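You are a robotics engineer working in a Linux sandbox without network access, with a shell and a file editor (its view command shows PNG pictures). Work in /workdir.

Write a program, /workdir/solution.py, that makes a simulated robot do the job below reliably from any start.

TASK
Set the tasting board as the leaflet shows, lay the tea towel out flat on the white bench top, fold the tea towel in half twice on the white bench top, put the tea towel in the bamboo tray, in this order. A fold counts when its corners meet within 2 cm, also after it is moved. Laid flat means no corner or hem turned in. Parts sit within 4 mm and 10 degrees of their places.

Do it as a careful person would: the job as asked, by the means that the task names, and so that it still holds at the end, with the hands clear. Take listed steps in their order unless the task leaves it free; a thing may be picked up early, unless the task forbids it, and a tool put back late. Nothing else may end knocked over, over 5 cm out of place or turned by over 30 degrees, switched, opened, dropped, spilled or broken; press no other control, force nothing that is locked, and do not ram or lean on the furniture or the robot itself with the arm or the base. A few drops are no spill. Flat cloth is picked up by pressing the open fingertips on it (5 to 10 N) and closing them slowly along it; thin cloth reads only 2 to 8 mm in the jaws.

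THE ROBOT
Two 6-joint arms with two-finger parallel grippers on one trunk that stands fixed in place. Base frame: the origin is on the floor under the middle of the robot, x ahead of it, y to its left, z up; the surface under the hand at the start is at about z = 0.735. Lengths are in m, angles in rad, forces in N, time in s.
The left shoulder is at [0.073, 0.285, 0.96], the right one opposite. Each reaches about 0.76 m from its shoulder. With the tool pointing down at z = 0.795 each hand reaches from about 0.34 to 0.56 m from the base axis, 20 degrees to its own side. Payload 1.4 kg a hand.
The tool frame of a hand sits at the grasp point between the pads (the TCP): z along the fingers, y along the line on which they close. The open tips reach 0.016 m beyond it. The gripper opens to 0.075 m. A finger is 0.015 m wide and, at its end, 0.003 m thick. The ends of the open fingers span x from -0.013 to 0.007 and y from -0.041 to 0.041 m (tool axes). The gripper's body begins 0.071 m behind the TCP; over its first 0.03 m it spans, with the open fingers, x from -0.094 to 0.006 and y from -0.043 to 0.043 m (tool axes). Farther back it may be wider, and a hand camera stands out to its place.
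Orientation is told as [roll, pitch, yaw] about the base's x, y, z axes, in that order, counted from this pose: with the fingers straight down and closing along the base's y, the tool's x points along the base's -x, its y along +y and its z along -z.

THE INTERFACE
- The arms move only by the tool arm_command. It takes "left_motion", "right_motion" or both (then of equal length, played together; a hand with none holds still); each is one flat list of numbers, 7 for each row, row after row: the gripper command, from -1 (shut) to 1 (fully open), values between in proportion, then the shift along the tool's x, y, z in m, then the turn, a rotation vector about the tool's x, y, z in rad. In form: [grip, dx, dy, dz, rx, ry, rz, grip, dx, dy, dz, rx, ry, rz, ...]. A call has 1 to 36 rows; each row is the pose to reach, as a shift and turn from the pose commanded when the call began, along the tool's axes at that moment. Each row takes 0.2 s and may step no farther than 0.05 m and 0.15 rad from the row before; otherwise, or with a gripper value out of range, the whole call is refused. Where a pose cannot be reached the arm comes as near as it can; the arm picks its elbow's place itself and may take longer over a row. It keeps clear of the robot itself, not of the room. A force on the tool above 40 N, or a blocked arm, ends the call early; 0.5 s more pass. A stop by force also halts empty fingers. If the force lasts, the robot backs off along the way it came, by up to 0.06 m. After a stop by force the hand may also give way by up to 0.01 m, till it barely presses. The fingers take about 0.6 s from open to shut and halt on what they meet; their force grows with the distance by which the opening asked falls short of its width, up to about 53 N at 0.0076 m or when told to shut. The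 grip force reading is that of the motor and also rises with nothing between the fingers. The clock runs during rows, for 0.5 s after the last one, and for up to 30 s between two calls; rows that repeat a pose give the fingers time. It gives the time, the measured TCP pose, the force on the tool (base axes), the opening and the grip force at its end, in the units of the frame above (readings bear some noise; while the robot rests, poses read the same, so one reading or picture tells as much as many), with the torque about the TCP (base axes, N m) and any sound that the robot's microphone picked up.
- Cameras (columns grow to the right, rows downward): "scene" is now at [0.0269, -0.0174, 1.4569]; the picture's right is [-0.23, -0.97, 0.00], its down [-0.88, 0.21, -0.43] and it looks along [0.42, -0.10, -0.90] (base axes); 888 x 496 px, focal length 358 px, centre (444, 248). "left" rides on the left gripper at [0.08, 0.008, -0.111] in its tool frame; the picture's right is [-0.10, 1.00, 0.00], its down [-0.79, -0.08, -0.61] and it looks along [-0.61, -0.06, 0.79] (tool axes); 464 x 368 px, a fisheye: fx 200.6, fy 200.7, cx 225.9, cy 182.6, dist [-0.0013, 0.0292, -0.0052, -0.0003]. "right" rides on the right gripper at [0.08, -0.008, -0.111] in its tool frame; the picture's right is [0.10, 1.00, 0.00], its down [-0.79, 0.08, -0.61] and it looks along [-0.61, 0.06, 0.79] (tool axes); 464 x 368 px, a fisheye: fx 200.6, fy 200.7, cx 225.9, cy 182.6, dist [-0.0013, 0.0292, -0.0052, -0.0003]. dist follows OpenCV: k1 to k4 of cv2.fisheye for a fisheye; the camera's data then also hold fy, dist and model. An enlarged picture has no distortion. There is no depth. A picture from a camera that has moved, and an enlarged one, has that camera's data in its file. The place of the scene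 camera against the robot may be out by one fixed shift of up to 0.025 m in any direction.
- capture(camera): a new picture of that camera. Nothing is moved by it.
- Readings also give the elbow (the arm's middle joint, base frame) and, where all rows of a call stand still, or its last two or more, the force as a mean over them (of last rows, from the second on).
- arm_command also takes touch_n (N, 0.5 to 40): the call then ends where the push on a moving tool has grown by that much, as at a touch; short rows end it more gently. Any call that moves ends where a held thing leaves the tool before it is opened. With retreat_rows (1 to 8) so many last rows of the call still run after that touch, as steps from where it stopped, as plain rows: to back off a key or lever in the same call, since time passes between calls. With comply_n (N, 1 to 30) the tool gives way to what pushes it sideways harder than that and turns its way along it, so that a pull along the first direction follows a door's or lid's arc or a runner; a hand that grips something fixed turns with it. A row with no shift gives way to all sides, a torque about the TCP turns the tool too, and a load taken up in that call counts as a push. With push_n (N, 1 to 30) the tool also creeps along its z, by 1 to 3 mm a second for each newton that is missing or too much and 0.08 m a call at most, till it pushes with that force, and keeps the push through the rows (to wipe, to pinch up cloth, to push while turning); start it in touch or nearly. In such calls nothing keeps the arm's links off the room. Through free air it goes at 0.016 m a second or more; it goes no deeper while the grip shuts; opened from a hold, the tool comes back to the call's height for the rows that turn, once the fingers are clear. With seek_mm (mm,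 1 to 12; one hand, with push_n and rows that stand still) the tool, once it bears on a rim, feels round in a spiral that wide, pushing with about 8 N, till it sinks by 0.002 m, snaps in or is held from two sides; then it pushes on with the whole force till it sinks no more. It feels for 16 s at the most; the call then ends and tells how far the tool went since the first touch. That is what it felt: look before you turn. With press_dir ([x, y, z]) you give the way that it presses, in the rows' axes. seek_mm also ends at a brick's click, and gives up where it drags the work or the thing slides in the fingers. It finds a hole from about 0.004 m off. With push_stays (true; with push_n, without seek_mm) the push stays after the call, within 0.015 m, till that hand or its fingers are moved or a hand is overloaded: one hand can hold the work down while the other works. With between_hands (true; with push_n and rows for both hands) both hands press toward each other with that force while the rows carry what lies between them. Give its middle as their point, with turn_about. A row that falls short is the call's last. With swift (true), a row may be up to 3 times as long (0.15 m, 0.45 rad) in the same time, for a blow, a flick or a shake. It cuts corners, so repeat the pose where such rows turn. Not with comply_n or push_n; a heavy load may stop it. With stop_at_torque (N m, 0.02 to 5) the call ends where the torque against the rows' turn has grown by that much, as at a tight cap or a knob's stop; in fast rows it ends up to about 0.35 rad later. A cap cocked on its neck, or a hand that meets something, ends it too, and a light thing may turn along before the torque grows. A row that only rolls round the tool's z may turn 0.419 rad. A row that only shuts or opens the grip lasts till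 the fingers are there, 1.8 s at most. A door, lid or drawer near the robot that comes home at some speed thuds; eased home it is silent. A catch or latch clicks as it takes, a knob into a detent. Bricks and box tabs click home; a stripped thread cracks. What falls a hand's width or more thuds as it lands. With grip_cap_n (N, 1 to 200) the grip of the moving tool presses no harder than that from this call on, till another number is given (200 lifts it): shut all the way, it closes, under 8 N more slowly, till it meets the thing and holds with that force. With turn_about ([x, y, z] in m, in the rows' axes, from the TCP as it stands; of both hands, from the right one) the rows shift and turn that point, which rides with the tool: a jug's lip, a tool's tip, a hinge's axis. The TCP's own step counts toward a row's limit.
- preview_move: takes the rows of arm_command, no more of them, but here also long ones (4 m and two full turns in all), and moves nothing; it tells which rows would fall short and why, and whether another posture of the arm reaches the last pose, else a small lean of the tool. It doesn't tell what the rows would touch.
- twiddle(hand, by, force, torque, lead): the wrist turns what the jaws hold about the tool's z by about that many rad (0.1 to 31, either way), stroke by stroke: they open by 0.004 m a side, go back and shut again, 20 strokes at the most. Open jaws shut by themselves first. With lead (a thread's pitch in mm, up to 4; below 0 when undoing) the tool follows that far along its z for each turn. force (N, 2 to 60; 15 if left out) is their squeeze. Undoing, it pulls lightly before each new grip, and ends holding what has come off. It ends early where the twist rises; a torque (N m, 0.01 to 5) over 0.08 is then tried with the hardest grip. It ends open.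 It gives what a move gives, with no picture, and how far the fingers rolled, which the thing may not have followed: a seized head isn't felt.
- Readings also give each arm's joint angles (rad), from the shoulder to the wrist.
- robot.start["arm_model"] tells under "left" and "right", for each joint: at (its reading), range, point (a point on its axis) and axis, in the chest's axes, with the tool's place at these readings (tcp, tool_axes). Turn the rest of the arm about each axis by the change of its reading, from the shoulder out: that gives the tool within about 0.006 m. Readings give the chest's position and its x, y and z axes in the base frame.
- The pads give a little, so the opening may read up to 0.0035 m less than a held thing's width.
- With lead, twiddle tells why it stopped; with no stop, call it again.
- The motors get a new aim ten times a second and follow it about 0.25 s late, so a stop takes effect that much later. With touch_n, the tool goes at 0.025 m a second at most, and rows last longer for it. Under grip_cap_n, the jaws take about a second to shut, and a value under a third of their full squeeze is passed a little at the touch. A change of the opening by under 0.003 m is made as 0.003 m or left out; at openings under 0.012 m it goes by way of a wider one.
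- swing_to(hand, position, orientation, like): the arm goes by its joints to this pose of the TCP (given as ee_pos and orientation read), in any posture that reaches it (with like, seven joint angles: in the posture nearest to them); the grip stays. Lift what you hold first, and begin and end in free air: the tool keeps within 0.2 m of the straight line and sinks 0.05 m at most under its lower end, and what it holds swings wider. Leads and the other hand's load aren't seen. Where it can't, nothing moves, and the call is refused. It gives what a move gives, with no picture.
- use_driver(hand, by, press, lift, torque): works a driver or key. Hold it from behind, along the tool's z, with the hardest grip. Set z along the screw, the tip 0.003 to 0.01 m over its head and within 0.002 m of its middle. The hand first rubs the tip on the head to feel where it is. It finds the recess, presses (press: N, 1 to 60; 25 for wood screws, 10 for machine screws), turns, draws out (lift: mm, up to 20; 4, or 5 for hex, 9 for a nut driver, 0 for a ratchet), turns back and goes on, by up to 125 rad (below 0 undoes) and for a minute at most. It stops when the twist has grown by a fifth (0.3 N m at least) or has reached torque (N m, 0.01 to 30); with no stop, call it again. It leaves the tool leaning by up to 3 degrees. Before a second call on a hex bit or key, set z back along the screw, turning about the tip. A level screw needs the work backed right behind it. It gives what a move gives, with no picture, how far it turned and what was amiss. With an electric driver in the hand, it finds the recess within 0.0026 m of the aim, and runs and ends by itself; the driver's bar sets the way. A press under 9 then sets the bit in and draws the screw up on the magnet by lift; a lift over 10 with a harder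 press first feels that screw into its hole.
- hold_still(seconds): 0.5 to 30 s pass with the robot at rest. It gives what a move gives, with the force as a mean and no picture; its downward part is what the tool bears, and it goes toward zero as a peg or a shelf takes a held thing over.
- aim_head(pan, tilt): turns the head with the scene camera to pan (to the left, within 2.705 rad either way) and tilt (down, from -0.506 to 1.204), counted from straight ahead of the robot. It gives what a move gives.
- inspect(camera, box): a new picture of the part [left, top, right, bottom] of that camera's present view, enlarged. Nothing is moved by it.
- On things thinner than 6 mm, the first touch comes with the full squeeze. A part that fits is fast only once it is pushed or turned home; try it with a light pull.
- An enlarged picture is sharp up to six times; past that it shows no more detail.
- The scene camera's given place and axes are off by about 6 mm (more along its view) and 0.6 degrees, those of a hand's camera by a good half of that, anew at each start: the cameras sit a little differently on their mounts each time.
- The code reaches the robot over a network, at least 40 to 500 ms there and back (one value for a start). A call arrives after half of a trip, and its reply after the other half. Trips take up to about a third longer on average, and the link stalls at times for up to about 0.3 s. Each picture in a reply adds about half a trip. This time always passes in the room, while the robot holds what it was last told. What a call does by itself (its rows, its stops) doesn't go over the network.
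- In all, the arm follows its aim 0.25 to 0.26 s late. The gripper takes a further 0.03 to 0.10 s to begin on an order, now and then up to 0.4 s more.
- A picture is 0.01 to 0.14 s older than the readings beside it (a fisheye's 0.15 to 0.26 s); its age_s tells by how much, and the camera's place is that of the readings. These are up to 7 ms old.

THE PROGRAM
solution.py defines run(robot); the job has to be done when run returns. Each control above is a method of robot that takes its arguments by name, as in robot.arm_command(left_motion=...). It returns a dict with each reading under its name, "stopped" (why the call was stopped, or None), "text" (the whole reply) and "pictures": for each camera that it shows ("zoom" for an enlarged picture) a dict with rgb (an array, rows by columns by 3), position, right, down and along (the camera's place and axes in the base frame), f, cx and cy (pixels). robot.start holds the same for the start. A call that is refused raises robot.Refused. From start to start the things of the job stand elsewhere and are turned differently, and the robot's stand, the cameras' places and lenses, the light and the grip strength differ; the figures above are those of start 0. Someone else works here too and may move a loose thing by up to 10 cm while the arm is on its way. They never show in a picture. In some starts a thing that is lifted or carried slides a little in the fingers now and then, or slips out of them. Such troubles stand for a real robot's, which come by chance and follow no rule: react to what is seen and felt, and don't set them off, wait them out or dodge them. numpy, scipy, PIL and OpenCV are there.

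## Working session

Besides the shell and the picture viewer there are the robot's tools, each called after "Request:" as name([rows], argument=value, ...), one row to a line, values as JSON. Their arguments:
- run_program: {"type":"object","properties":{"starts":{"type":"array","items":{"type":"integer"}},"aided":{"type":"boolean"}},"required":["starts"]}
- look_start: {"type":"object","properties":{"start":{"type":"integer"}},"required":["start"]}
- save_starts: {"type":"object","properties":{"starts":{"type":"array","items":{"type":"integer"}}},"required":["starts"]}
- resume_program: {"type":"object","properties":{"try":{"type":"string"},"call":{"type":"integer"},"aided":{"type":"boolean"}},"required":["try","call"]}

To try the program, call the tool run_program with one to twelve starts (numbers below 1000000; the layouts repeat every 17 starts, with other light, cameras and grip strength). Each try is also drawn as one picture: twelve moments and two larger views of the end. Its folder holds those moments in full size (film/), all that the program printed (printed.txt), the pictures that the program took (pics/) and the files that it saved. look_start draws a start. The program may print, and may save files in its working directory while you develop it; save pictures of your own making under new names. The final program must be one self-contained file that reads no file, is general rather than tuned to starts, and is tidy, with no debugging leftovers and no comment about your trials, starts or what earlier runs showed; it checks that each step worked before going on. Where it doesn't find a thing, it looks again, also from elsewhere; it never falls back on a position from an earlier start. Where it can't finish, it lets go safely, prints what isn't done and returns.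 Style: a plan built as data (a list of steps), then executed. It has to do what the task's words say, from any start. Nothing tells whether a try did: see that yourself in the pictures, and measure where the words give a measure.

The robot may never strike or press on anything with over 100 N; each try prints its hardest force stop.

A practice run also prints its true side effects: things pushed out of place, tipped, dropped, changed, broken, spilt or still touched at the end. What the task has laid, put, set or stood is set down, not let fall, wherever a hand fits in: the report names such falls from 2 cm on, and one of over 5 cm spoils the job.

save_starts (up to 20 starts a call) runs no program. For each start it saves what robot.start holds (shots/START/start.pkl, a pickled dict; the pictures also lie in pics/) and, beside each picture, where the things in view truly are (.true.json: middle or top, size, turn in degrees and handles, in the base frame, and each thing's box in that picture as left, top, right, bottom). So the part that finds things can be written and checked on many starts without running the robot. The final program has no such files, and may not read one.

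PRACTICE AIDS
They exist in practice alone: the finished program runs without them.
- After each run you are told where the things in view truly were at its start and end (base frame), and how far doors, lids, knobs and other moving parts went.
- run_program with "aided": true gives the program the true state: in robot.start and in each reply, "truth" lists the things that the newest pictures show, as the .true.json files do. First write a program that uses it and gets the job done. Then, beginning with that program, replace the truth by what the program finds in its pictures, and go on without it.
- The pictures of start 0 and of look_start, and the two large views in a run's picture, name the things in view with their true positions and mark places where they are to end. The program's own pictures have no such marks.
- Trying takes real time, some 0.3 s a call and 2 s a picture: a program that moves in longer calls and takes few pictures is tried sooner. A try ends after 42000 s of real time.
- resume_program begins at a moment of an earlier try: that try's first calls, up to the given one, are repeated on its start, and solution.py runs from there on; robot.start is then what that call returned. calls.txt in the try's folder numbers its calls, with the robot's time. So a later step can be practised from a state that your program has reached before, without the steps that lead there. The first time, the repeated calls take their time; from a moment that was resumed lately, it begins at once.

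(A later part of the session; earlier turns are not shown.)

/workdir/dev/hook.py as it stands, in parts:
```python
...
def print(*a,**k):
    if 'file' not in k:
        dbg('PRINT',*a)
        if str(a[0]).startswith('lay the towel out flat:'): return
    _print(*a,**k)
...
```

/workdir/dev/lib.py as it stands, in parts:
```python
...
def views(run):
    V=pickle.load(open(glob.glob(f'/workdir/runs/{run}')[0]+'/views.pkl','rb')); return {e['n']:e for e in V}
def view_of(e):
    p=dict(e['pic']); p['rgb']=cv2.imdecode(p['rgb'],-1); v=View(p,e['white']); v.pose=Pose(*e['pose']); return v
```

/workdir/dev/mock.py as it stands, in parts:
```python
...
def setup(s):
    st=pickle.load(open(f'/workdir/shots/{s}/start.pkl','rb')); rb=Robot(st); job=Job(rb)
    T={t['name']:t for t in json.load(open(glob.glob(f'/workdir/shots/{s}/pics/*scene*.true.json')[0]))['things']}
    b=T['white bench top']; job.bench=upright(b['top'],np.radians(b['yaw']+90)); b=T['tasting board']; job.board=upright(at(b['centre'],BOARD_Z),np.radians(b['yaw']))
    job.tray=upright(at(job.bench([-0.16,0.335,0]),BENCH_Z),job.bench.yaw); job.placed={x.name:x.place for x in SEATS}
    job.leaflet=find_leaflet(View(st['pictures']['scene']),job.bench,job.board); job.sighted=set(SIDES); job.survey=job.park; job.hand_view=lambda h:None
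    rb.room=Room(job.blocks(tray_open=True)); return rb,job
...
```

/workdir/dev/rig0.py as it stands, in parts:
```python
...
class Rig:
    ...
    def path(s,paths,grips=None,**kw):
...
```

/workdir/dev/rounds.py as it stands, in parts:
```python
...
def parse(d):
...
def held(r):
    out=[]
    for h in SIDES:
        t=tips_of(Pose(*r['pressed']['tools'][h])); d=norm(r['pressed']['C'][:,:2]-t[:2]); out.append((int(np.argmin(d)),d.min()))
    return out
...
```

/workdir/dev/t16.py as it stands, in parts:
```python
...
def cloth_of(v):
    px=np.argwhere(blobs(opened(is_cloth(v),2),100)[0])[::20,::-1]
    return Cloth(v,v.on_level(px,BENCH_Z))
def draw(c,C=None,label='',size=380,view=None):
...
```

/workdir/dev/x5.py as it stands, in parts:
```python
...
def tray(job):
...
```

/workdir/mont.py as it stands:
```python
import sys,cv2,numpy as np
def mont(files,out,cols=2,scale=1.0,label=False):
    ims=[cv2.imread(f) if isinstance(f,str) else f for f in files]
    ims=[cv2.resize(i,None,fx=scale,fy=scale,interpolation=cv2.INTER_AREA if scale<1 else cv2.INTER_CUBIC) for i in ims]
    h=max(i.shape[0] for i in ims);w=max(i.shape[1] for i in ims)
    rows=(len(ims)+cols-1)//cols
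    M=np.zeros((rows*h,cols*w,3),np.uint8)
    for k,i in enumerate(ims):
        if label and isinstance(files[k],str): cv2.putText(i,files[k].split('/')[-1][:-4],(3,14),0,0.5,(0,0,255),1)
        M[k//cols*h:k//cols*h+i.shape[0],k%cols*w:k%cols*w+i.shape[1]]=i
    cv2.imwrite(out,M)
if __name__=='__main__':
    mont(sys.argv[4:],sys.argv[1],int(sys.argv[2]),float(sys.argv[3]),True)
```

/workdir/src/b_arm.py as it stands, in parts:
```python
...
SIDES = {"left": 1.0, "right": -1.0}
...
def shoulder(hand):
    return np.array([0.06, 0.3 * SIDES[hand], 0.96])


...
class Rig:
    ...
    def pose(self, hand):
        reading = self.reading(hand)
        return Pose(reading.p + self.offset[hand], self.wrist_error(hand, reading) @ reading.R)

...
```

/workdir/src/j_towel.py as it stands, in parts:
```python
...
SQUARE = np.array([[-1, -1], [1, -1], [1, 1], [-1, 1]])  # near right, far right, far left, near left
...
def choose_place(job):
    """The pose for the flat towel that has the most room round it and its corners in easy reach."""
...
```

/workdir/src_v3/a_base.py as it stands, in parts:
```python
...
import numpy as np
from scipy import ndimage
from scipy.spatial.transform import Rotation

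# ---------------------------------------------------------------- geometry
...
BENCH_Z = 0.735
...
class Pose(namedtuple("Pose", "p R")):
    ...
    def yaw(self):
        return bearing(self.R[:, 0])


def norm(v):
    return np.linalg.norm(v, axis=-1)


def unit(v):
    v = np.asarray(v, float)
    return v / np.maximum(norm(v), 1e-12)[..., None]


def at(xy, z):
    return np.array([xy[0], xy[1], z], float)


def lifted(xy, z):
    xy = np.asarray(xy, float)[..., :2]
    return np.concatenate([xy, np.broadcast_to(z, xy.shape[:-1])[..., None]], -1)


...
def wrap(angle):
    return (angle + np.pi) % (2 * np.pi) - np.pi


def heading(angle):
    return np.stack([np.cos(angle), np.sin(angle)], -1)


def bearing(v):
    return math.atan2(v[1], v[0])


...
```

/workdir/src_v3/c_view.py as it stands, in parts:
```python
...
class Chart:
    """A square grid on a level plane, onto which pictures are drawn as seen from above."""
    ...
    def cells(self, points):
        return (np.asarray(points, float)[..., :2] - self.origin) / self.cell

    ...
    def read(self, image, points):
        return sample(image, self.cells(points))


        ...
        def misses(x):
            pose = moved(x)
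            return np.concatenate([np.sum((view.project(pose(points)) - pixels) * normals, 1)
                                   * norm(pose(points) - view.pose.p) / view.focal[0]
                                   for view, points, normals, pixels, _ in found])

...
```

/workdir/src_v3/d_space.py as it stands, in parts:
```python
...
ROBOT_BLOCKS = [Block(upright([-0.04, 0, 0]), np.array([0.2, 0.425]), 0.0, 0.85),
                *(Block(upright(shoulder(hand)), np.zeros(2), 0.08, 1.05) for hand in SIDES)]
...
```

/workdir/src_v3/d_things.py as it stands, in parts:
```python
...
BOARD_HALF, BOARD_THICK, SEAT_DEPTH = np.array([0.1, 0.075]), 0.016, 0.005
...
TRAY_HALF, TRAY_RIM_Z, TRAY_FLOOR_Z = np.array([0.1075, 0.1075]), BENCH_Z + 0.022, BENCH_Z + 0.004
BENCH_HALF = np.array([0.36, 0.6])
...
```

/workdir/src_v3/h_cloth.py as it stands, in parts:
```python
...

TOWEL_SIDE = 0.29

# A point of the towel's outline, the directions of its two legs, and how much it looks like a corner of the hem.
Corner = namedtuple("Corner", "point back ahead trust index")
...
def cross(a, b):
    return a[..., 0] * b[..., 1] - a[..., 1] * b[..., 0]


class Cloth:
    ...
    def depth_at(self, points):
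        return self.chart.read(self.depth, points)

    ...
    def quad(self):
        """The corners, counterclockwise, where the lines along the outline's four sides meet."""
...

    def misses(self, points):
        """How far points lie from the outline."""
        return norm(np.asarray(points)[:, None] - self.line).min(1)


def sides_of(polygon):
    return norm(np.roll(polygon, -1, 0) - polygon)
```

View /workdir/pics/a.png

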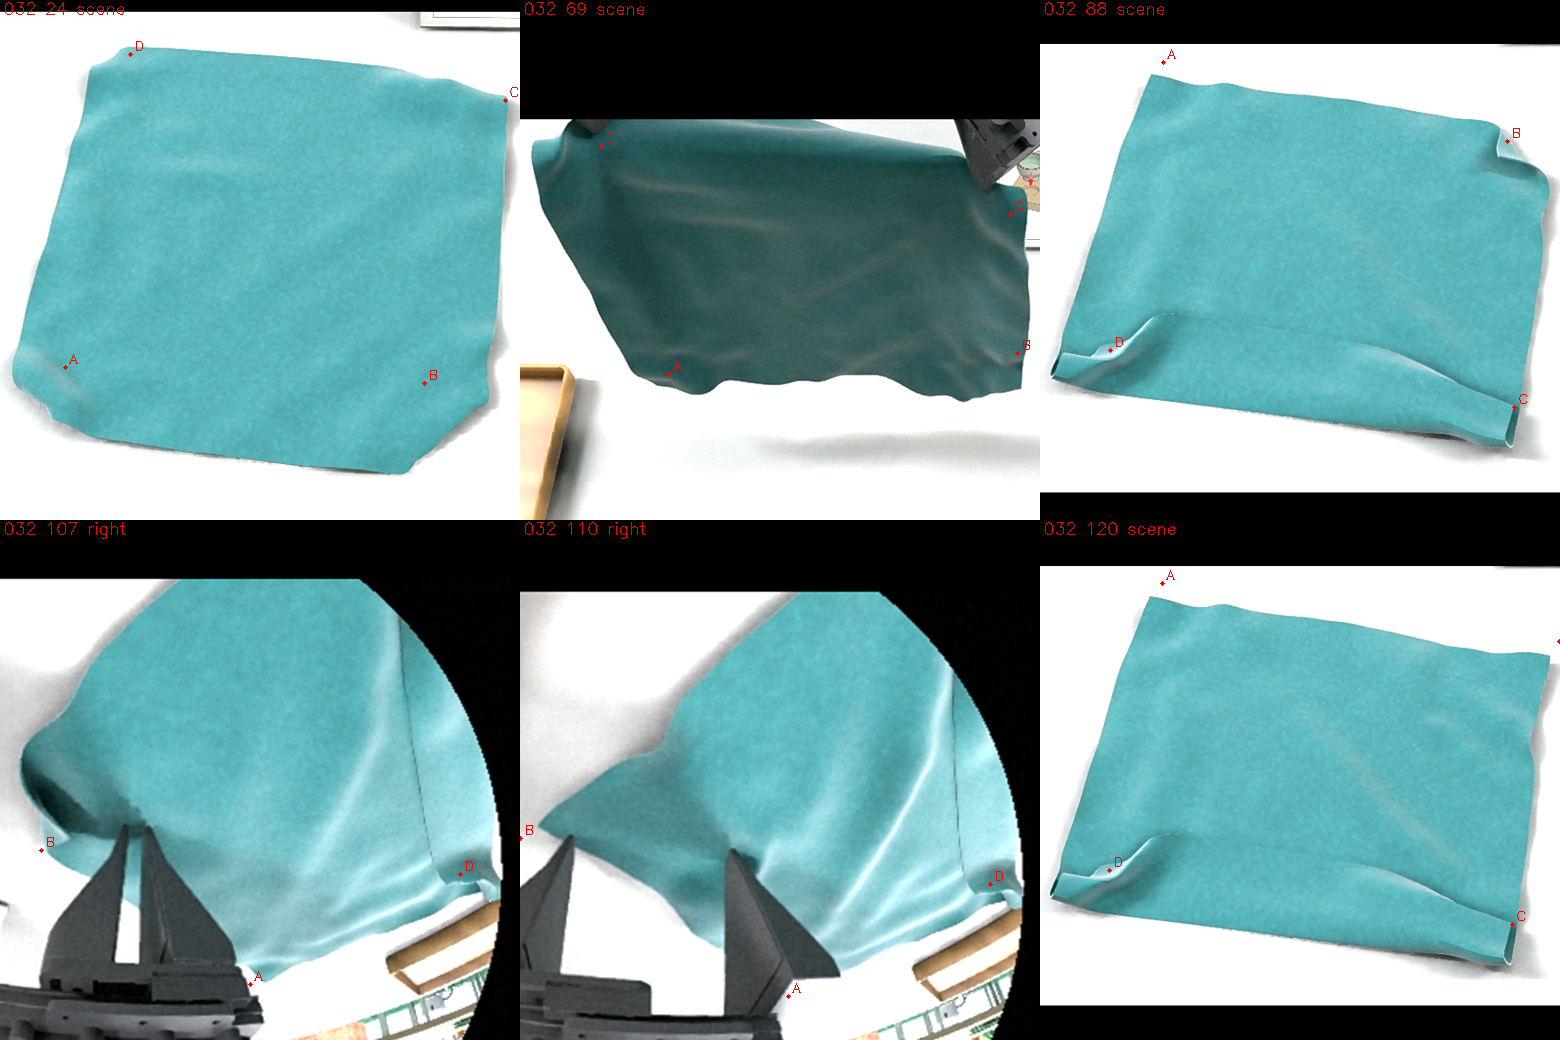

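```bash
cd /workdir/dev; cat rounds.py | head -40; cat t16.py; cat lib.py; cat mock.py
```

```text
from lib import *
import re,os
def parse(d):
    M={(m['n'],m['tag']):m for m in pickle.load(open(d+'/marks.pkl','rb'))}; R=[]; cur=None; on=False
    for l in open(d+'/dbg.txt'):
        w=l.split()
        if 'STEP lay' in l: on=True
        if 'STEP fold' in l: break
        if not on or len(w)<3 or not w[0].isdigit(): continue
        n=int(w[0]); k=w[2]
        if k=='TRUE':
            m=M[n,w[3]]
            if w[3]=='look':
                if cur: cur['after']=m
                cur=dict(run=d[-3:],look=m,msg=''); R.append(cur)
            elif cur: cur.setdefault(w[3],m)
        elif k=='ROUND': cur['k']=int(w[3])
        elif k=='PRINT' and cur: cur['msg']+=l.split('flat:')[-1].strip()[:70] if 'flat:' in l else ''
        elif k=='lay' : cur['dir']='+' if float(re.findall(r'-?[\d.]+',l.split('lay')[1])[0])>0 else '-'
    return [r for r in R if 'k' in r]
def held(r):
    out=[]
    for h in SIDES:
        t=tips_of(Pose(*r['pressed']['tools'][h])); d=norm(r['pressed']['C'][:,:2]-t[:2]); out.append((int(np.argmin(d)),d.min()))
    return out
if __name__=='__main__':
  R=[r for a in sys.argv[1:] for d in sorted(glob.glob(f'/workdir/runs/{a}')) for r in parse(d)]
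  for r in R:
    s=f"{r['run']} {r['look']['n']} k{r['k']} {r['look']['open']}"
    if 'shut' in r: s+=' '+' '.join('abcd'[i]+'%d'%(d*1e3) for i,d in held(r))+' w'+'/'.join('%.0f'%(r['shut']['w'][h]*1e3) for h in SIDES)
    if 'laid' in r: s+=f" {r['dir']} {r['laid']['open']}"
    if 'after' in r: s+=f">{r['after']['open']}"
    print(s,re.sub(r"the fingers don't hold the towel",'MISS',r['msg']).replace('hand out of reach, approached as far as the arm can','OOR').replace('stopped in row','st')[:48])
from lib import *
def cloth_of(v):
    px=np.argwhere(blobs(opened(is_cloth(v),2),100)[0])[::20,::-1]
    return Cloth(v,v.on_level(px,BENCH_Z))
def draw(c,C=None,label='',size=380,view=None):
    im=np.clip(c.chart.draw(view,view.rgb)[...,::-1]*250,0,255).astype(np.uint8); n=im.shape[0]; k=size/n
    im=np.ascontiguousarray(cv2.resize(im,(size,size),interpolation=cv2.INTER_AREA if k<1 else cv2.INTER_LINEAR).transpose(1,0,2)[::-1,::-1])
    px=lambda p:(size-1-c.chart.cells(p)*k)[...,::-1]
    for q in c.corners():
        u=px(q.point).astype(int); col=(0,0,255) if q.trust>0.4 else (255,0,0)
        cv2.circle(im,tuple(u.tolist()),2,col,-1)
        if q.trust>0.08: cv2.putText(im,f'{q.trust*100:.0f}',(int(u[0])+4,int(u[1])-4),0,.45,col,1)
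    if C is not None:
        for i,u in enumerate(px(np.array(C)).astype(int)): cv2.putText(im,'abcd'[i],(int(u[0])-4,int(u[1])+4),0,.5,(0,200,255),2)
    cv2.putText(im,label,(3,14),0,.45,(0,0,0),1); return im,px
def towel_truth(e):
    t=[x for x in e['truth'] or [] if x['name']=='tea towel' and 'own_corners' in x]; return t[0] if t else None
if __name__=='__main__':
    ims=[]
    for run in ['010_start2','010_start5','010_start16']:
        V=views(run); L=[int(l.split()[0]) for l in open(f'/workdir/runs/{run}/dbg.txt') if 'TRUE look' in l]
        for k in L[:2]:
            v=view_of(V[k]); ims.append(draw(cloth_of(v),towel_truth(V[k])['own_corners'],f'{run} {k}',310,v)[0])
    for d in sorted(glob.glob('/workdir/runs/008_*')):
        L=pickle.load(open(d+'/log.pkl','rb')); w=L and View(L[0]['pic']).white
        for e in L[1:]:
            if e['cam']!='scene' and 'zoom' not in e['cam']: continue
            v=View(e['pic'],w)
            if is_cloth(v).mean()>0.15 and not is_cloth(v)[:,0].any():
                ims.append(draw(cloth_of(v),towel_truth(e)['own_corners'],d[-7:],310,v)[0]); break
    mont(ims,'../pics/a.png',5,1)
import glob as _g
def dbg(*a): print('   #',*[np.round(x,4) if isinstance(x,(float,np.ndarray,np.floating)) else x for x in a])
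for _f in sorted(_g.glob('/workdir/src/*.py')):
    exec(compile(open(_f).read(),_f,'exec'))
import pickle,sys,glob
sys.path.insert(0,'/workdir')
from mont import mont
np.set_printoptions(precision=4,suppress=True,linewidth=170)
def bgr(v): return np.clip(v.rgb[...,::-1]*200,0,255).astype(np.uint8).copy()
def dots(im,uv,c=(0,0,255),r=1):
    for p in np.asarray(uv).reshape(-1,2):
        if np.all(np.abs(p)<5000): cv2.circle(im,(int(round(p[0]*16)),int(round(p[1]*16))),int(r*16),c,-1,cv2.LINE_AA,4)
    return im
def tr(e,name): return [t for t in e['truth'] if t['name']==name and 'centre' in t]
def views(run):
    V=pickle.load(open(glob.glob(f'/workdir/runs/{run}')[0]+'/views.pkl','rb')); return {e['n']:e for e in V}
def view_of(e):
    p=dict(e['pic']); p['rgb']=cv2.imdecode(p['rgb'],-1); v=View(p,e['white']); v.pose=Pose(*e['pose']); return v
"""kinematic dry run of the towel steps on synthetic towels"""
import lib
from t16 import *
import json,time
exec(open('x2.py').read().split('def main')[0]); lib.V=V; V0=dict(V)
class Robot:
    class Refused(Exception): pass
    def __init__(s,st):
        s.start={k:v for k,v in st.items() if k!='pictures'}; s.st=dict(s.start); s.worst=9; s.rows=0; s.gap=1; s.room=None; s.clear=1
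        s.P={h:Rig(s).reading(h) for h in SIDES}
    def preview_move(s,**k): return dict(text='')
    def arm_command(s,**k):
        rows={}
        for h in SIDES:
            if h+'_motion' not in k: continue
            R=np.reshape(k[h+'_motion'],(-1,7)); assert len(R)<=36; P0=s.P[h]; last=P0; rows[h]=[]
            for r in R:
                P=P0@Pose(r[1:4],rot(r[4:])); assert norm(P.p-last.p)<0.0501 and norm(rotvec(last.R.T@P.R))<0.1501; last=P; A=P; P=P.shifted(UP*max(BENCH_Z+0.001-tips_of(P)[2],0)); rows[h].append(P)
                s.worst=min(s.worst,slack(h,P),body_gap(h,A)/0.015); 
                if s.room:
                    g=s.room.gap(P,hand_balls(0.03))
                    if g<s.clear: s.clear=g; s.where=(h[0],P.p.round(2).tolist(),int(np.argmin([Room([b]).gap(P,hand_balls(0.03)) for b in s.room.blocks])),sys._getframe(2).f_back.f_back.f_code.co_name)
            s.P[h]=A; s.st[h+'_ee_pos']=P.p; s.st[h+'_orientation']=Rotation.from_matrix(P.R@TOOL_DOWN).as_euler('xyz'); s.st[h+'_gripper_width']=max((r[0]+1)/2*.075,0.002)
            s.st[h+"_contact_force"]=[0,0,0]; s.st[h+'_joint angles']=np.insert(joints_for(h,P),2,0)
        s.rows+=len(R)
        for i in range(0,len(R),2):
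            g=arms_gap({h:rows[h][i] if h in rows else s.P[h] for h in SIDES},hand_balls(0.02))
            if g<s.gap: s.gap=g; s.gwhere=[f.name for f in __import__('traceback').extract_stack() if f.name not in('move','play','call','_c','arm_command','trial','<module>')][-3:]
        return dict(s.st,stopped=None,text='')
def synth(poly):
    mid=np.mean(poly,0); pic=dict(position=[*mid,1.5],right=[0,-1,0],down=[-1,0,0],along=[0,0,-1],f=900,cx=300,cy=300,rgb=np.full((600,600,3),200,np.uint8))
    v=View(pic,np.full(3,200.)); cv2.fillPoly(pic['rgb'],[np.round(v.project(lifted(poly,BENCH_Z))).astype(np.int32)],(70,140,138)); return Cloth(View(pic,np.full(3,200.)),lifted(poly,BENCH_Z))
def setup(s):
    st=pickle.load(open(f'/workdir/shots/{s}/start.pkl','rb')); rb=Robot(st); job=Job(rb)
    T={t['name']:t for t in json.load(open(glob.glob(f'/workdir/shots/{s}/pics/*scene*.true.json')[0]))['things']}
    b=T['white bench top']; job.bench=upright(b['top'],np.radians(b['yaw']+90)); b=T['tasting board']; job.board=upright(at(b['centre'],BOARD_Z),np.radians(b['yaw']))
    job.tray=upright(at(job.bench([-0.16,0.335,0]),BENCH_Z),job.bench.yaw); job.placed={x.name:x.place for x in SEATS}
    job.leaflet=find_leaflet(View(st['pictures']['scene']),job.bench,job.board); job.sighted=set(SIDES); job.survey=job.park; job.hand_view=lambda h:None
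    rb.room=Room(job.blocks(tray_open=True)); return rb,job
lib.sight_cloth=lambda *a:None
def trial(name,rb,f,*a):
    rb.worst,rb.gap,rb.clear,rb.rows=9,1,1,0; t=time.time()
    try: f(*a); r=''
    except Trouble as x: r=str(x)
    print(f'{name}[slack {rb.worst:.2f} gap {rb.gap*1e3:.0f} clear {rb.clear*1e3:.0f} {rb.where if rb.clear<0 else str()}{rb.gwhere if rb.gap<0 else str()}{r} {time.time()-t:.0f}s]',end=' ')
if __name__=='__main__':
    lib.dbg=lambda *a:None
    W=views('010_start2'); heap=cloth_of(view_of(W[292]))
    for s in [int(a) for a in sys.argv[1:]]:
        V.clear(); V.update(V0); V.update(VARIANTS.get(s,{})); rb,job=setup(s%17); job.park(); job.place=P=choose_place(job); print(s,P.p[:2],round(P.yaw,1),end=' ')
        h=TOWEL_SIDE/2; rect=lambda x0,x1,y0,y1:P(lifted([[x0,y0],[x1,y0],[x1,y1],[x0,y1]],0))[:,:2]
        def lay(c): job.park(); hang_and_lay(job,c,choose_corners(job,c,0))
        if s%17!=8: trial('heap',rb,lay,heap)
        trial('far',rb,lay,synth(P(lifted([[-.1,-.12],[.11,-.15],[.16,.135],[-.13,.17],[-.13,0]],0))[:,:2]))
        L={}; pl=plan_lay
        def spy(*a): L['p']=pl(*a); return L['p']
        lib.plan_lay=spy
        def laid(w): g,t,way=L['p']; g=g+way*V['fold_opening']/2; u=across(way[:2]); return synth(np.array([g[:2]-b*way[:2]+e*w*u for b,e in ((0,-1),(0,1),(h,1),(h,-1))]))
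        def seq(*cs):
            it=iter(cs); lib.look_at_towel=lambda job,l=1:(job.park(),next(it)())[1]
        seq(lambda:synth(rect(-h,h,-h,h)),lambda:laid(h)); trial('f1',rb,fold_once,job)
        if job.folds: print((L['p'][0][:2]).round(2),round(np.degrees(L['p'][1])),end=' '); c=laid(h); seq(lambda:c,lambda:laid(h/2)); trial('f2',rb,fold_again,job)
        if len(job.folds)==2: print((L['p'][0][:2]).round(2),round(np.degrees(L['p'][1])),end=' '); c=laid(h/2); seq(lambda:c,lambda:c); trial('tray',rb,put_in_tray,job)
        lib.plan_lay=pl; print()
```

```bash
cd /workdir/dev; cat > t27.py <<'E'
from t16 import *
import rounds
# crops of the held corners after lays whose result is >=0.88 open
ims=[]
for d in sorted(glob.glob('/workdir/runs/018_*')):
    R=[r for r in rounds.parse(d) if 'after' in r and 'laid' in r and r['after']['open']>=0.88]
    if not R: continue
    V=views(os.path.basename(d)) if (os:=__import__('os')) else 0
    for r in R:
        v=view_of(V[r['after']['n']]); c=cloth_of(v); q=c.quad(); m=c.misses(q); C=r['after']['C']
        H=rounds.held(r); out=[]
        j=[int(np.argmin(norm(q-C[i,:2]))) for i in range(4)]
        qb=cloth_of(view_of(V[r['look']['n']]))
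        for i,dist in H:
            out.append(f"{dist*1e3:3.0f}->{m[j[i]]*1e3:3.0f}")
        tr_=[i for i in range(4) if i not in [h[0] for h in H]]
        print(d[-3:],r['after']['n'],'k',r['k'],r['look']['open'],r['after']['open'],'held',*out,'trail',*[f"{m[j[i]]*1e3:3.0f}" for i in tr_],'sides',(sides_of(q)*1e3).round().astype(int))
E
python3 t27.py
```

```text
190 394 k 4 0.49 0.94 held  30->  7  31->  3 trail  29  10 sides [297 295 273 291]
190 425 k 7 0.94 0.96 held  44->  6  40->  5 trail   5  21 sides [294 291 289 294]
190 456 k 2 0.96 0.96 held  37->  7  32->  0 trail  24   2 sides [297 289 292 296]
190 511 k 0 0.96 0.98 held  28->  2  33->  2 trail  25   4 sides [294 294 297 295]
190 541 k 3 0.98 0.93 held  34-> 10  18-> 18 trail  28   4 sides [267 293 303 295]
190 568 k 6 0.93 0.92 held  30->  9  39-> 56 trail   3   3 sides [296 279 293 296]
190 595 k 1 0.92 0.97 held  33-> 13  36->  0 trail  11   6 sides [287 295 297 292]
190 622 k 4 0.97 0.98 held  15-> 11  36->  2 trail  10   5 sides [287 297 297 292]
191 510 k 1 0.67 0.88 held  28-> 31  50->  7 trail   5  17 sides [278 291 290 283]
191 614 k 2 0.54 0.94 held  32-> 17  48-> 11 trail   5   9 sides [295 291 292 289]
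191 641 k 5 0.94 0.93 held  17->  4  46->  1 trail   6  18 sides [265 300 293 293]
192 539 k 5 0.72 0.95 held  34-> 28  41->  5 trail   6   5 sides [290 293 290 294]
192 589 k 0 0.95 0.95 held  23-> 13  51->  5 trail  31   7 sides [293 298 285 287]
192 630 k 3 0.95 0.95 held  42-> 28  27-> 35 trail  18  17 sides [294 294 290 294]
192 666 k 6 0.95 0.9 held  29-> 22  35-> 14 trail  13  34 sides [260 290 300 298]
193 776 k 0 0.75 0.92 held  35-> 32  29->  3 trail   4   8 sides [284 298 274 284]
193 803 k 3 0.92 0.95 held  43-> 17  30->  8 trail   3   7 sides [286 295 285 294]
193 833 k 6 0.95 0.98 held  39->  8  28-> 12 trail   5  14 sides [286 293 292 299]
193 863 k 1 0.98 0.95 held  39->  3  28->  3 trail   4  16 sides [276 293 289 296]
193 893 k 4 0.95 0.93 held  41->  4  23->  6 trail   5  14 sides [294 283 295 274]
194 461 k 3 0.84 0.97 held  33-> 12  55->  1 trail   3   4 sides [292 290 294 293]
198 481 k 1 0.7 0.93 held  42->  2  41->  5 trail   5   4 sides [279 297 299 264]
198 643 k 0 0.65 0.92 held  32->  7  24->  3 trail   7  32 sides [283 295 300 279]
198 670 k 3 0.92 0.98 held  35->  6  36->  2 trail   4   7 sides [291 290 291 294]
200 615 k 7 0.52 0.92 held  68-> 13  37-> 22 trail   1  27 sides [295 302 284 270]
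200 652 k 2 0.92 0.93 held  16->  5  21-> 21 trail   3  28 sides [302 309 292 255]
201 666 k 2 0.42 0.94 held  46-> 31  43-> 10 trail   0   6 sides [281 287 292 291]
201 696 k 5 0.94 0.94 held  26->  4  37->  9 trail   7  27 sides [285 294 290 285]
201 756 k 3 0.86 0.88 held  25-> 10  33->  9 trail  25  32 sides [275 277 298 263]
201 786 k 6 0.88 0.92 held  24-> 10  28->  5 trail   4  30 sides [277 276 296 290]
202 399 k 3 0.46 0.94 held  33-> 17  37-> 14 trail   2   2 sides [288 294 294 281]
202 426 k 6 0.94 0.96 held  41-> 16  28-> 25 trail   3  11 sides [297 287 284 296]
202 544 k 2 0.83 0.88 held  28->  1  25-> 21 trail  31   4 sides [278 296 249 292]
```

```bash
cd /workdir/dev; cat > t28.py <<'E'
from t16 import *
import rounds,os
ims=[]
def crop(v,p,C,label):
    ch=Chart(p[:2],0.055,0.0005,BENCH_Z+0.001); im=np.clip(ch.draw(v,v.rgb)[...,::-1]*300,0,255).astype(np.uint8)
    u=ch.cells(C[:2]); cv2.circle(im,(int(u[0]),int(u[1])),2,(0,0,255),-1)
    im=np.ascontiguousarray(im.transpose(1,0,2)[::-1,::-1]); cv2.putText(im,label,(2,12),0,.42,(0,0,255),1); return cv2.resize(im,(190,190),interpolation=cv2.INTER_AREA)
for d in sorted(glob.glob('/workdir/runs/018_*')):
    R=[r for r in rounds.parse(d) if 'after' in r and 'laid' in r and r['after']['open']>=0.88 and r['look']['open']>0.7]
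    if not R: continue
    V=views(os.path.basename(d))
    for r in R:
        v=view_of(V[r['after']['n']]); c=cloth_of(v); q=c.quad(); m=c.misses(q); C=r['after']['C']; v0=view_of(V[r['look']['n']])
        for (i,dist),h in zip(rounds.held(r),SIDES):
            j=int(np.argmin(norm(q-C[i,:2])))
            if m[j]>0.008:
                C0=r['look']['C'][i]; ims+=[crop(v0,C0+0.02*unit(r['look']['C'].mean(0)-C0),C0,f"{d[-3:]} {r['look']['n']} k{r['k']} {h[0]}"),crop(v,at(q[j]+0.03*unit(q.mean(0)-q[j]),0),C[i],f"after z{C[i,2]*1e3:.0f}")]
print(len(ims)); mont(ims[:48],'../pics/a.png',8,1)
E
python3 t28.py
```

```text
52
```

View /workdir/pics/a.png

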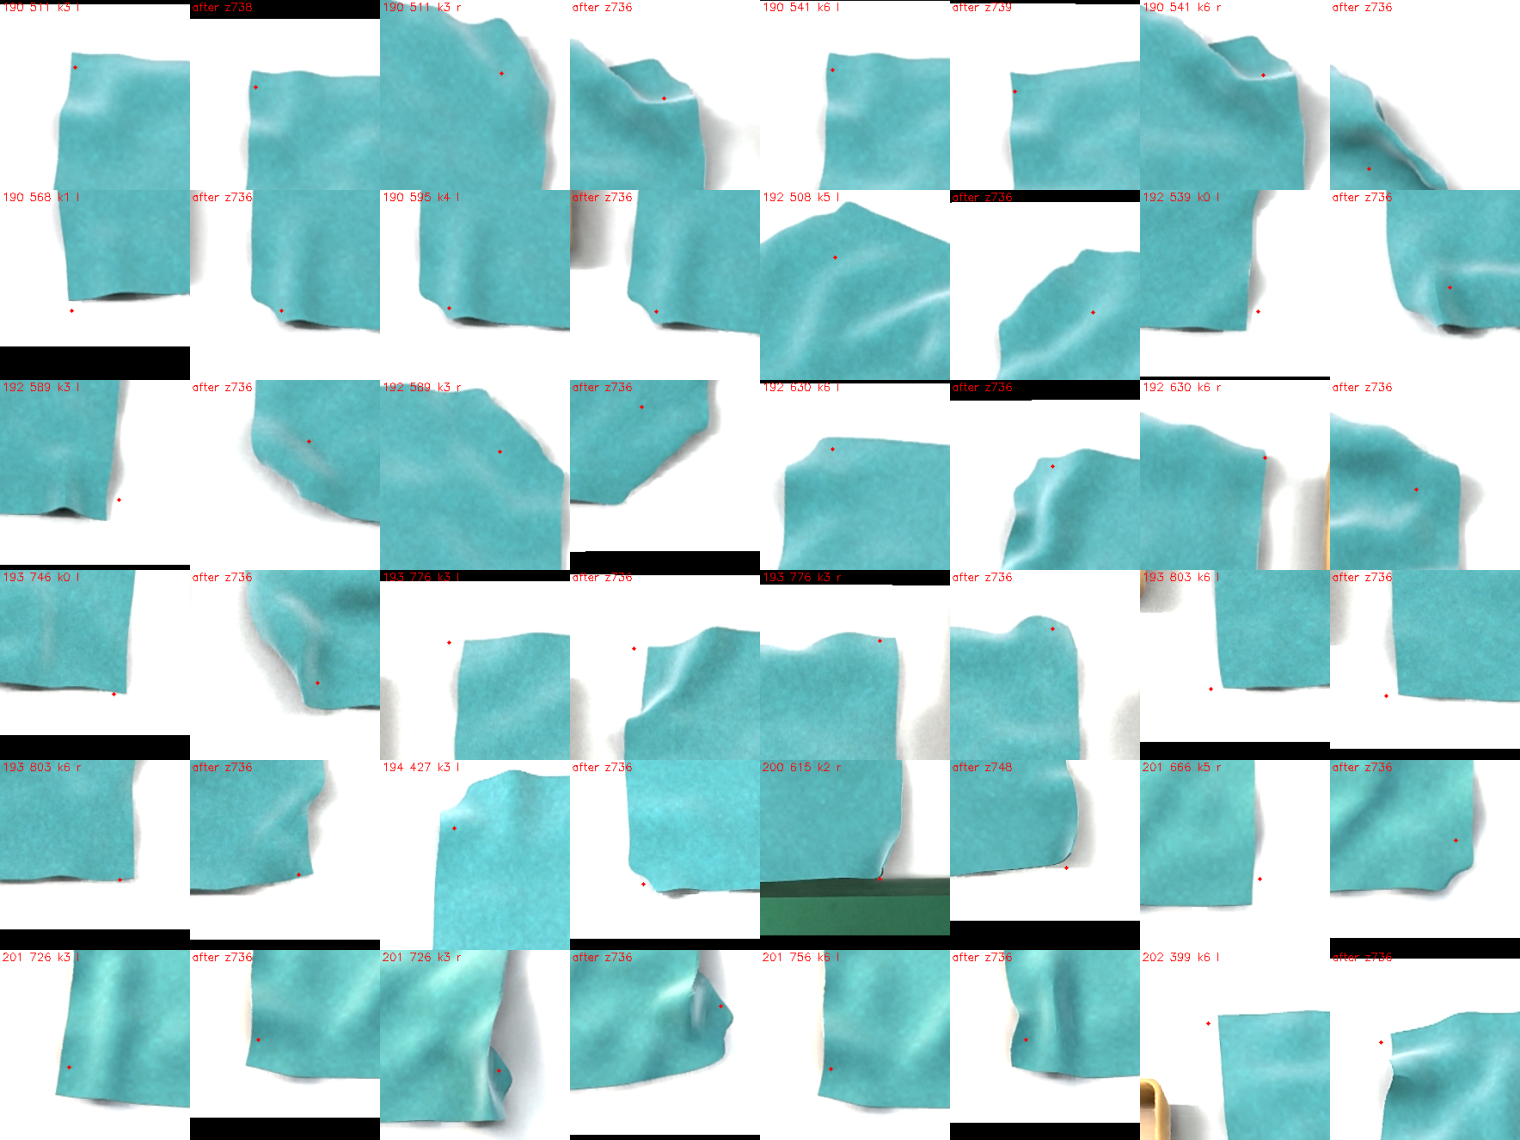

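```bash
cd /workdir/dev; cat > t29.py <<'E'
from mock import *
lib.dbg=lambda *a:None
ims=[]
for s in range(17):
    rb,job=setup(s); P=choose_place(job); im=np.full((300,300,3),255,np.uint8)
    px=lambda p:np.round(np.stack([150-np.asarray(p)[...,1]*200,250-np.asarray(p)[...,0]*200],-1)).astype(np.int32)
    def rect(pose,half,c): cv2.polylines(im,[px(pose(lifted(SQUARE*half,0)))],True,c,1)
    rect(job.bench,BENCH_HALF,(150,150,150)); rect(job.tray,TRAY_HALF,(0,140,255)); rect(job.board,BOARD_HALF,(0,0,160)); rect(P,TOWEL_SIDE/2,(160,160,0))
    if job.leaflet: rect(job.leaflet.pose,job.leaflet.half,(200,0,0))
    rect(ROBOT_BLOCKS[0].pose,ROBOT_BLOCKS[0].half,(0,0,0))
    for h in SIDES: cv2.circle(im,tuple(px(shoulder(h)).tolist()),97,(200,255,200),1)
    cv2.putText(im,f'{s} {P.p[:2].round(2)} {P.yaw:.1f}',(3,14),0,.45,(0,0,0),1); ims.append(im[:270])
    print(s,'bench',job.bench.p[:2].round(2),round(job.bench.yaw,2),'tray',job.tray.p[:2].round(2),'board',job.board.p[:2].round(2),'place',P.p[:2].round(2))
mont(ims,'../pics/a.png',5,1)
E
python3 t29.py
```

```text
0 bench [ 0.52 -0.11] 0.0 tray [0.36 0.23] board [ 0.43 -0.41] place [ 0.41 -0.09]
1 bench [ 0.52 -0.11] 0.0 tray [0.36 0.23] board [ 0.48 -0.36] place [ 0.41 -0.06]
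2 bench [ 0.62 -0.01] 0.0 tray [0.46 0.32] board [ 0.58 -0.36] place [ 0.45 -0.  ]
3 bench [0.62 0.04] 0.0 tray [0.46 0.38] board [ 0.56 -0.26] place [0.44 0.06]
4 bench [ 0.57 -0.01] 0.0 tray [0.41 0.32] board [ 0.51 -0.3 ] place [0.43 0.01]
5 bench [0.52 0.09] 0.0 tray [0.36 0.43] board [ 0.45 -0.22] place [0.4 0.1]
6 bench [ 0.62 -0.06] 0.0 tray [0.46 0.28] board [ 0.56 -0.32] place [ 0.44 -0.02]
7 bench [ 0.52 -0.06] 0.0 tray [0.36 0.28] board [ 0.46 -0.47] place [ 0.42 -0.05]
8 bench [0.44 0.36] 0.79 tray [0.09 0.48] board [0.62 0.11] place [0.4  0.28]
9 bench [ 0.57 -0.06] 0.0 tray [0.41 0.28] board [ 0.51 -0.42] place [ 0.41 -0.05]
10 bench [0.52 0.04] 0.0 tray [0.36 0.38] board [ 0.48 -0.24] place [0.41 0.07]
11 bench [ 0.62 -0.01] 0.0 tray [0.46 0.32] board [ 0.56 -0.28] place [0.45 0.03]
12 bench [ 0.52 -0.06] 0.0 tray [0.36 0.28] board [ 0.47 -0.39] place [ 0.41 -0.05]
13 bench [ 0.62 -0.06] 0.0 tray [0.46 0.28] board [ 0.57 -0.41] place [ 0.46 -0.06]
14 bench [ 0.57 -0.01] 0.0 tray [0.41 0.32] board [ 0.51 -0.41] place [0.41 0.09]
15 bench [ 0.57 -0.01] 0.0 tray [0.41 0.32] board [ 0.5  -0.31] place [0.42 0.01]
16 bench [ 0.57 -0.01] 0.0 tray [0.41 0.32] board [ 0.45 -0.4 ] place [ 0.43 -0.  ]
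```

View /workdir/pics/a.png

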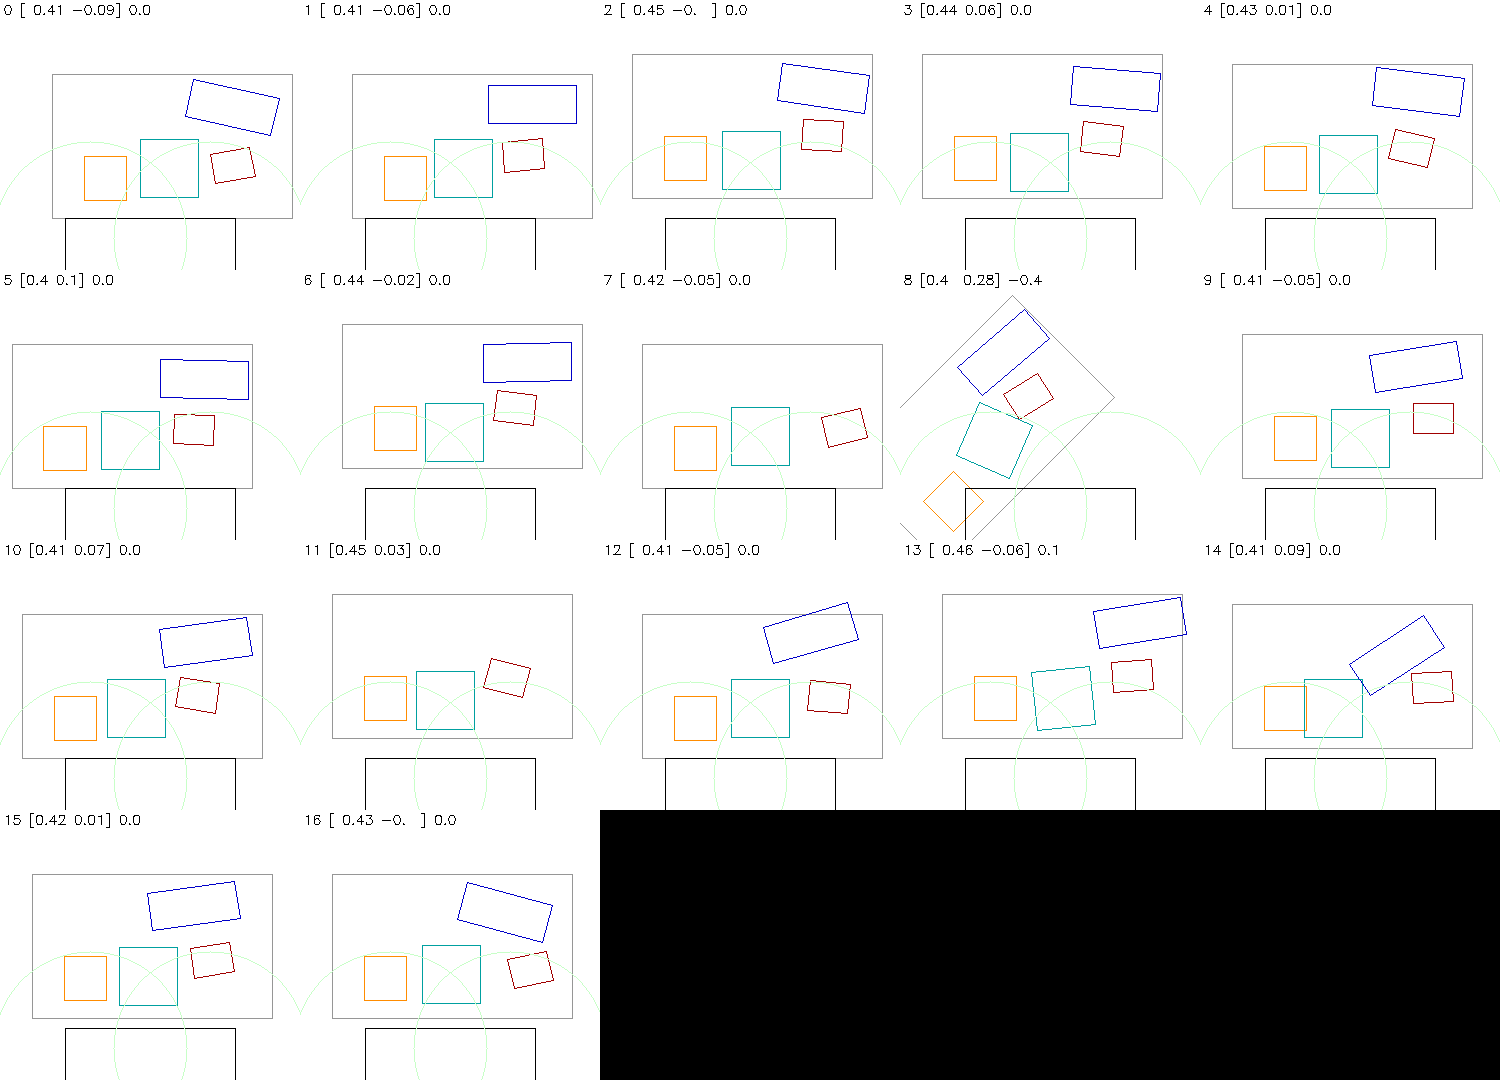

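```bash
cd /workdir; cp -r src src_v4; python3 - <<'E'
import re
p='src/h_cloth.py'; s=open(p).read()
s=s.replace('''TOWEL_SIDE = 0.29

''','''TOWEL_SIDE = 0.292
SQUARE = np.array([[-1, -1], [1, -1], [1, 1], [-1, 1]])  # near right, far right, far left, near left

# Where the towel falls short of lying flat: the point that it should reach, the way out to there, and how far that is.
Gap = namedtuple("Gap", "point way size")
''')
s=s.replace('''    def misses(self, points):
''','''    def square(self, yaw, near_hem=1.0):
        """The corners that the towel would have if it lay flat, in the order of SQUARE for a heading near yaw.

        near_hem tells how far the outline's near side can be trusted to be the hem."""
        points, box = self.line[::5], self.box()
        yaw += wrap(4 * (bearing(box[1] - box[0]) - yaw)) / 4

        def corners(values):
            turn, shear = yaw + 5 * values[2], 3 * values[3]
            return values[:2] + TOWEL_SIDE / 2 * SQUARE @ [heading(turn + shear), heading(turn + np.pi / 2 - shear)]

        def cost(values):
            outside = -insets(corners(values), points)
            touch = np.exp(-(outside.max(0) / 0.004) ** 2) * np.where(outside.argmax(0) == 3, near_hem, 1.0)
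            return (np.clip(outside.max(0) / 0.004 - 0.5, 0, 3) ** 2 - touch).mean() + (values[3] / 0.05) ** 2

        starts = [np.append(box[np.argmax(box @ offset)] - offset, [0, 0]) for offset in corners(np.zeros(4))]
        fits = [minimize(cost, start, method="Nelder-Mead", options={
            "initial_simplex": start + 0.005 * np.eye(5, 4), "xatol": 2e-4, "fatol": 1e-3}) for start in starts]
        return corners(min(fits, key=lambda fit: fit.fun).x)

    def gaps(self, square):
        """The gaps at the four corners of a square, then at the middles of its sides."""
        gaps, sides = [], unit(np.roll(square, -1, 0) - square)
        for number, point in enumerate([*square, *middles_of(square)]):
            nearest, out = self.line[np.argmin(norm(self.line - point))], unit(point - square.mean(0))
            size = norm(point - nearest) * (self.depth_at(point) < 0.0005)
            if number < 4:
                axes = np.array([sides[number - 1], -sides[number]])
                reached = (self.line[norm(self.line - nearest) < 0.03] @ axes.T).max(0)
                size = max(size, 1.3 * self.misses([np.linalg.solve(axes, reached)])[0])
            gaps.append(Gap(point, unit(point - nearest + 0.012 * out), size))
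        return gaps

    def misses(self, points):
''')
s+='''

def middles_of(polygon):
    return (polygon + np.roll(polygon, -1, 0)) / 2


def insets(polygon, points):
    """How far points lie inside each side of a counterclockwise polygon."""
    return cross(unit(np.roll(polygon, -1, 0) - polygon)[:, None], points - polygon[:, None])
'''
open(p,'w').write(s)
p='src/a_base.py'; s=open(p).read()
s=s.replace("from scipy import ndimage\n","from scipy import ndimage\nfrom scipy.optimize import minimize\n"); open(p,'w').write(s)
E
grep -n "def read" -A8 src/c_view.py; cd dev; cat > t30.py <<'E'
from t16 import *
import rounds,os,time
def picture(v,c,sq,G,label,C=None,size=300):
    im,px=draw(c,None,label,size,v) if 0 else (None,None)
    im=np.clip(c.chart.draw(v,v.rgb)[...,::-1]*280,0,255).astype(np.uint8); k=size/im.shape[0]
    im=np.ascontiguousarray(cv2.resize(im,(size,size),interpolation=cv2.INTER_AREA).transpose(1,0,2)[::-1,::-1]); px=lambda p:(size-1-c.chart.cells(p)*k)[...,::-1]
    if sq is not None: cv2.polylines(im,[px(sq).round().astype(np.int32)],True,(0,0,255),1)
    for g in G:
        u=px(g.point-0.035*g.way).astype(int); cv2.putText(im,f'{g.size*1e3:.0f}',(int(u[0])-7,int(u[1])+5),0,.45,(0,0,255) if g.size>0.009 else (80,0,0),1)
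    if C is not None:
        for u in px(np.array(C)[:,:2]).astype(int): cv2.circle(im,(int(u[0]),int(u[1])),2,(0,200,255),-1)
    cv2.putText(im,label,(size//4,size//2),0,.45,(0,0,0),1); return im
if __name__=='__main__':
  ims=[]
  for d in sorted(glob.glob('/workdir/runs/018_*')):
    R=[r for r in rounds.parse(d) if 'after' in r and 'laid' in r and r['after']['open']>=0.8]
    if not R: continue
    V=views(os.path.basename(d))
    for r in R[::2]:
        v=view_of(V[r['after']['n']]); c=cloth_of(v); t=time.time(); sq=c.square(0.0); G=c.gaps(sq)
        ims.append(picture(v,c,sq,G,f"{d[-3:]} {r['after']['n']} {r['after']['open']} {c.area/TOWEL_SIDE**2:.2f}",r['after']['C']))
  print(time.time()-t,len(ims)); V=views('032*'); v=view_of(V[88]); c=cloth_of(v); sq=c.square(0.0,0.0)
  mont([picture(v,c,sq,c.gaps(sq),'032')]+ims[:19],'../pics/a.png',5,1)
E
python3 t30.py
```

```text
112:    def read(self, image, points):
113-        return sample(image, self.cells(points))
114-
115-
116-def blobs(mask, least):
117-    """The connected parts of a mask with at least so many cells, the largest first."""
118-    count, labels, stats, _ = cv2.connectedComponentsWithStats(mask.astype(np.uint8), connectivity=4)
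119-    order = sorted(range(1, count), key=lambda k: -stats[k, 4])
120-    return [labels == k for k in order if stats[k, 4] >= least]
0.04864096641540527 24
```

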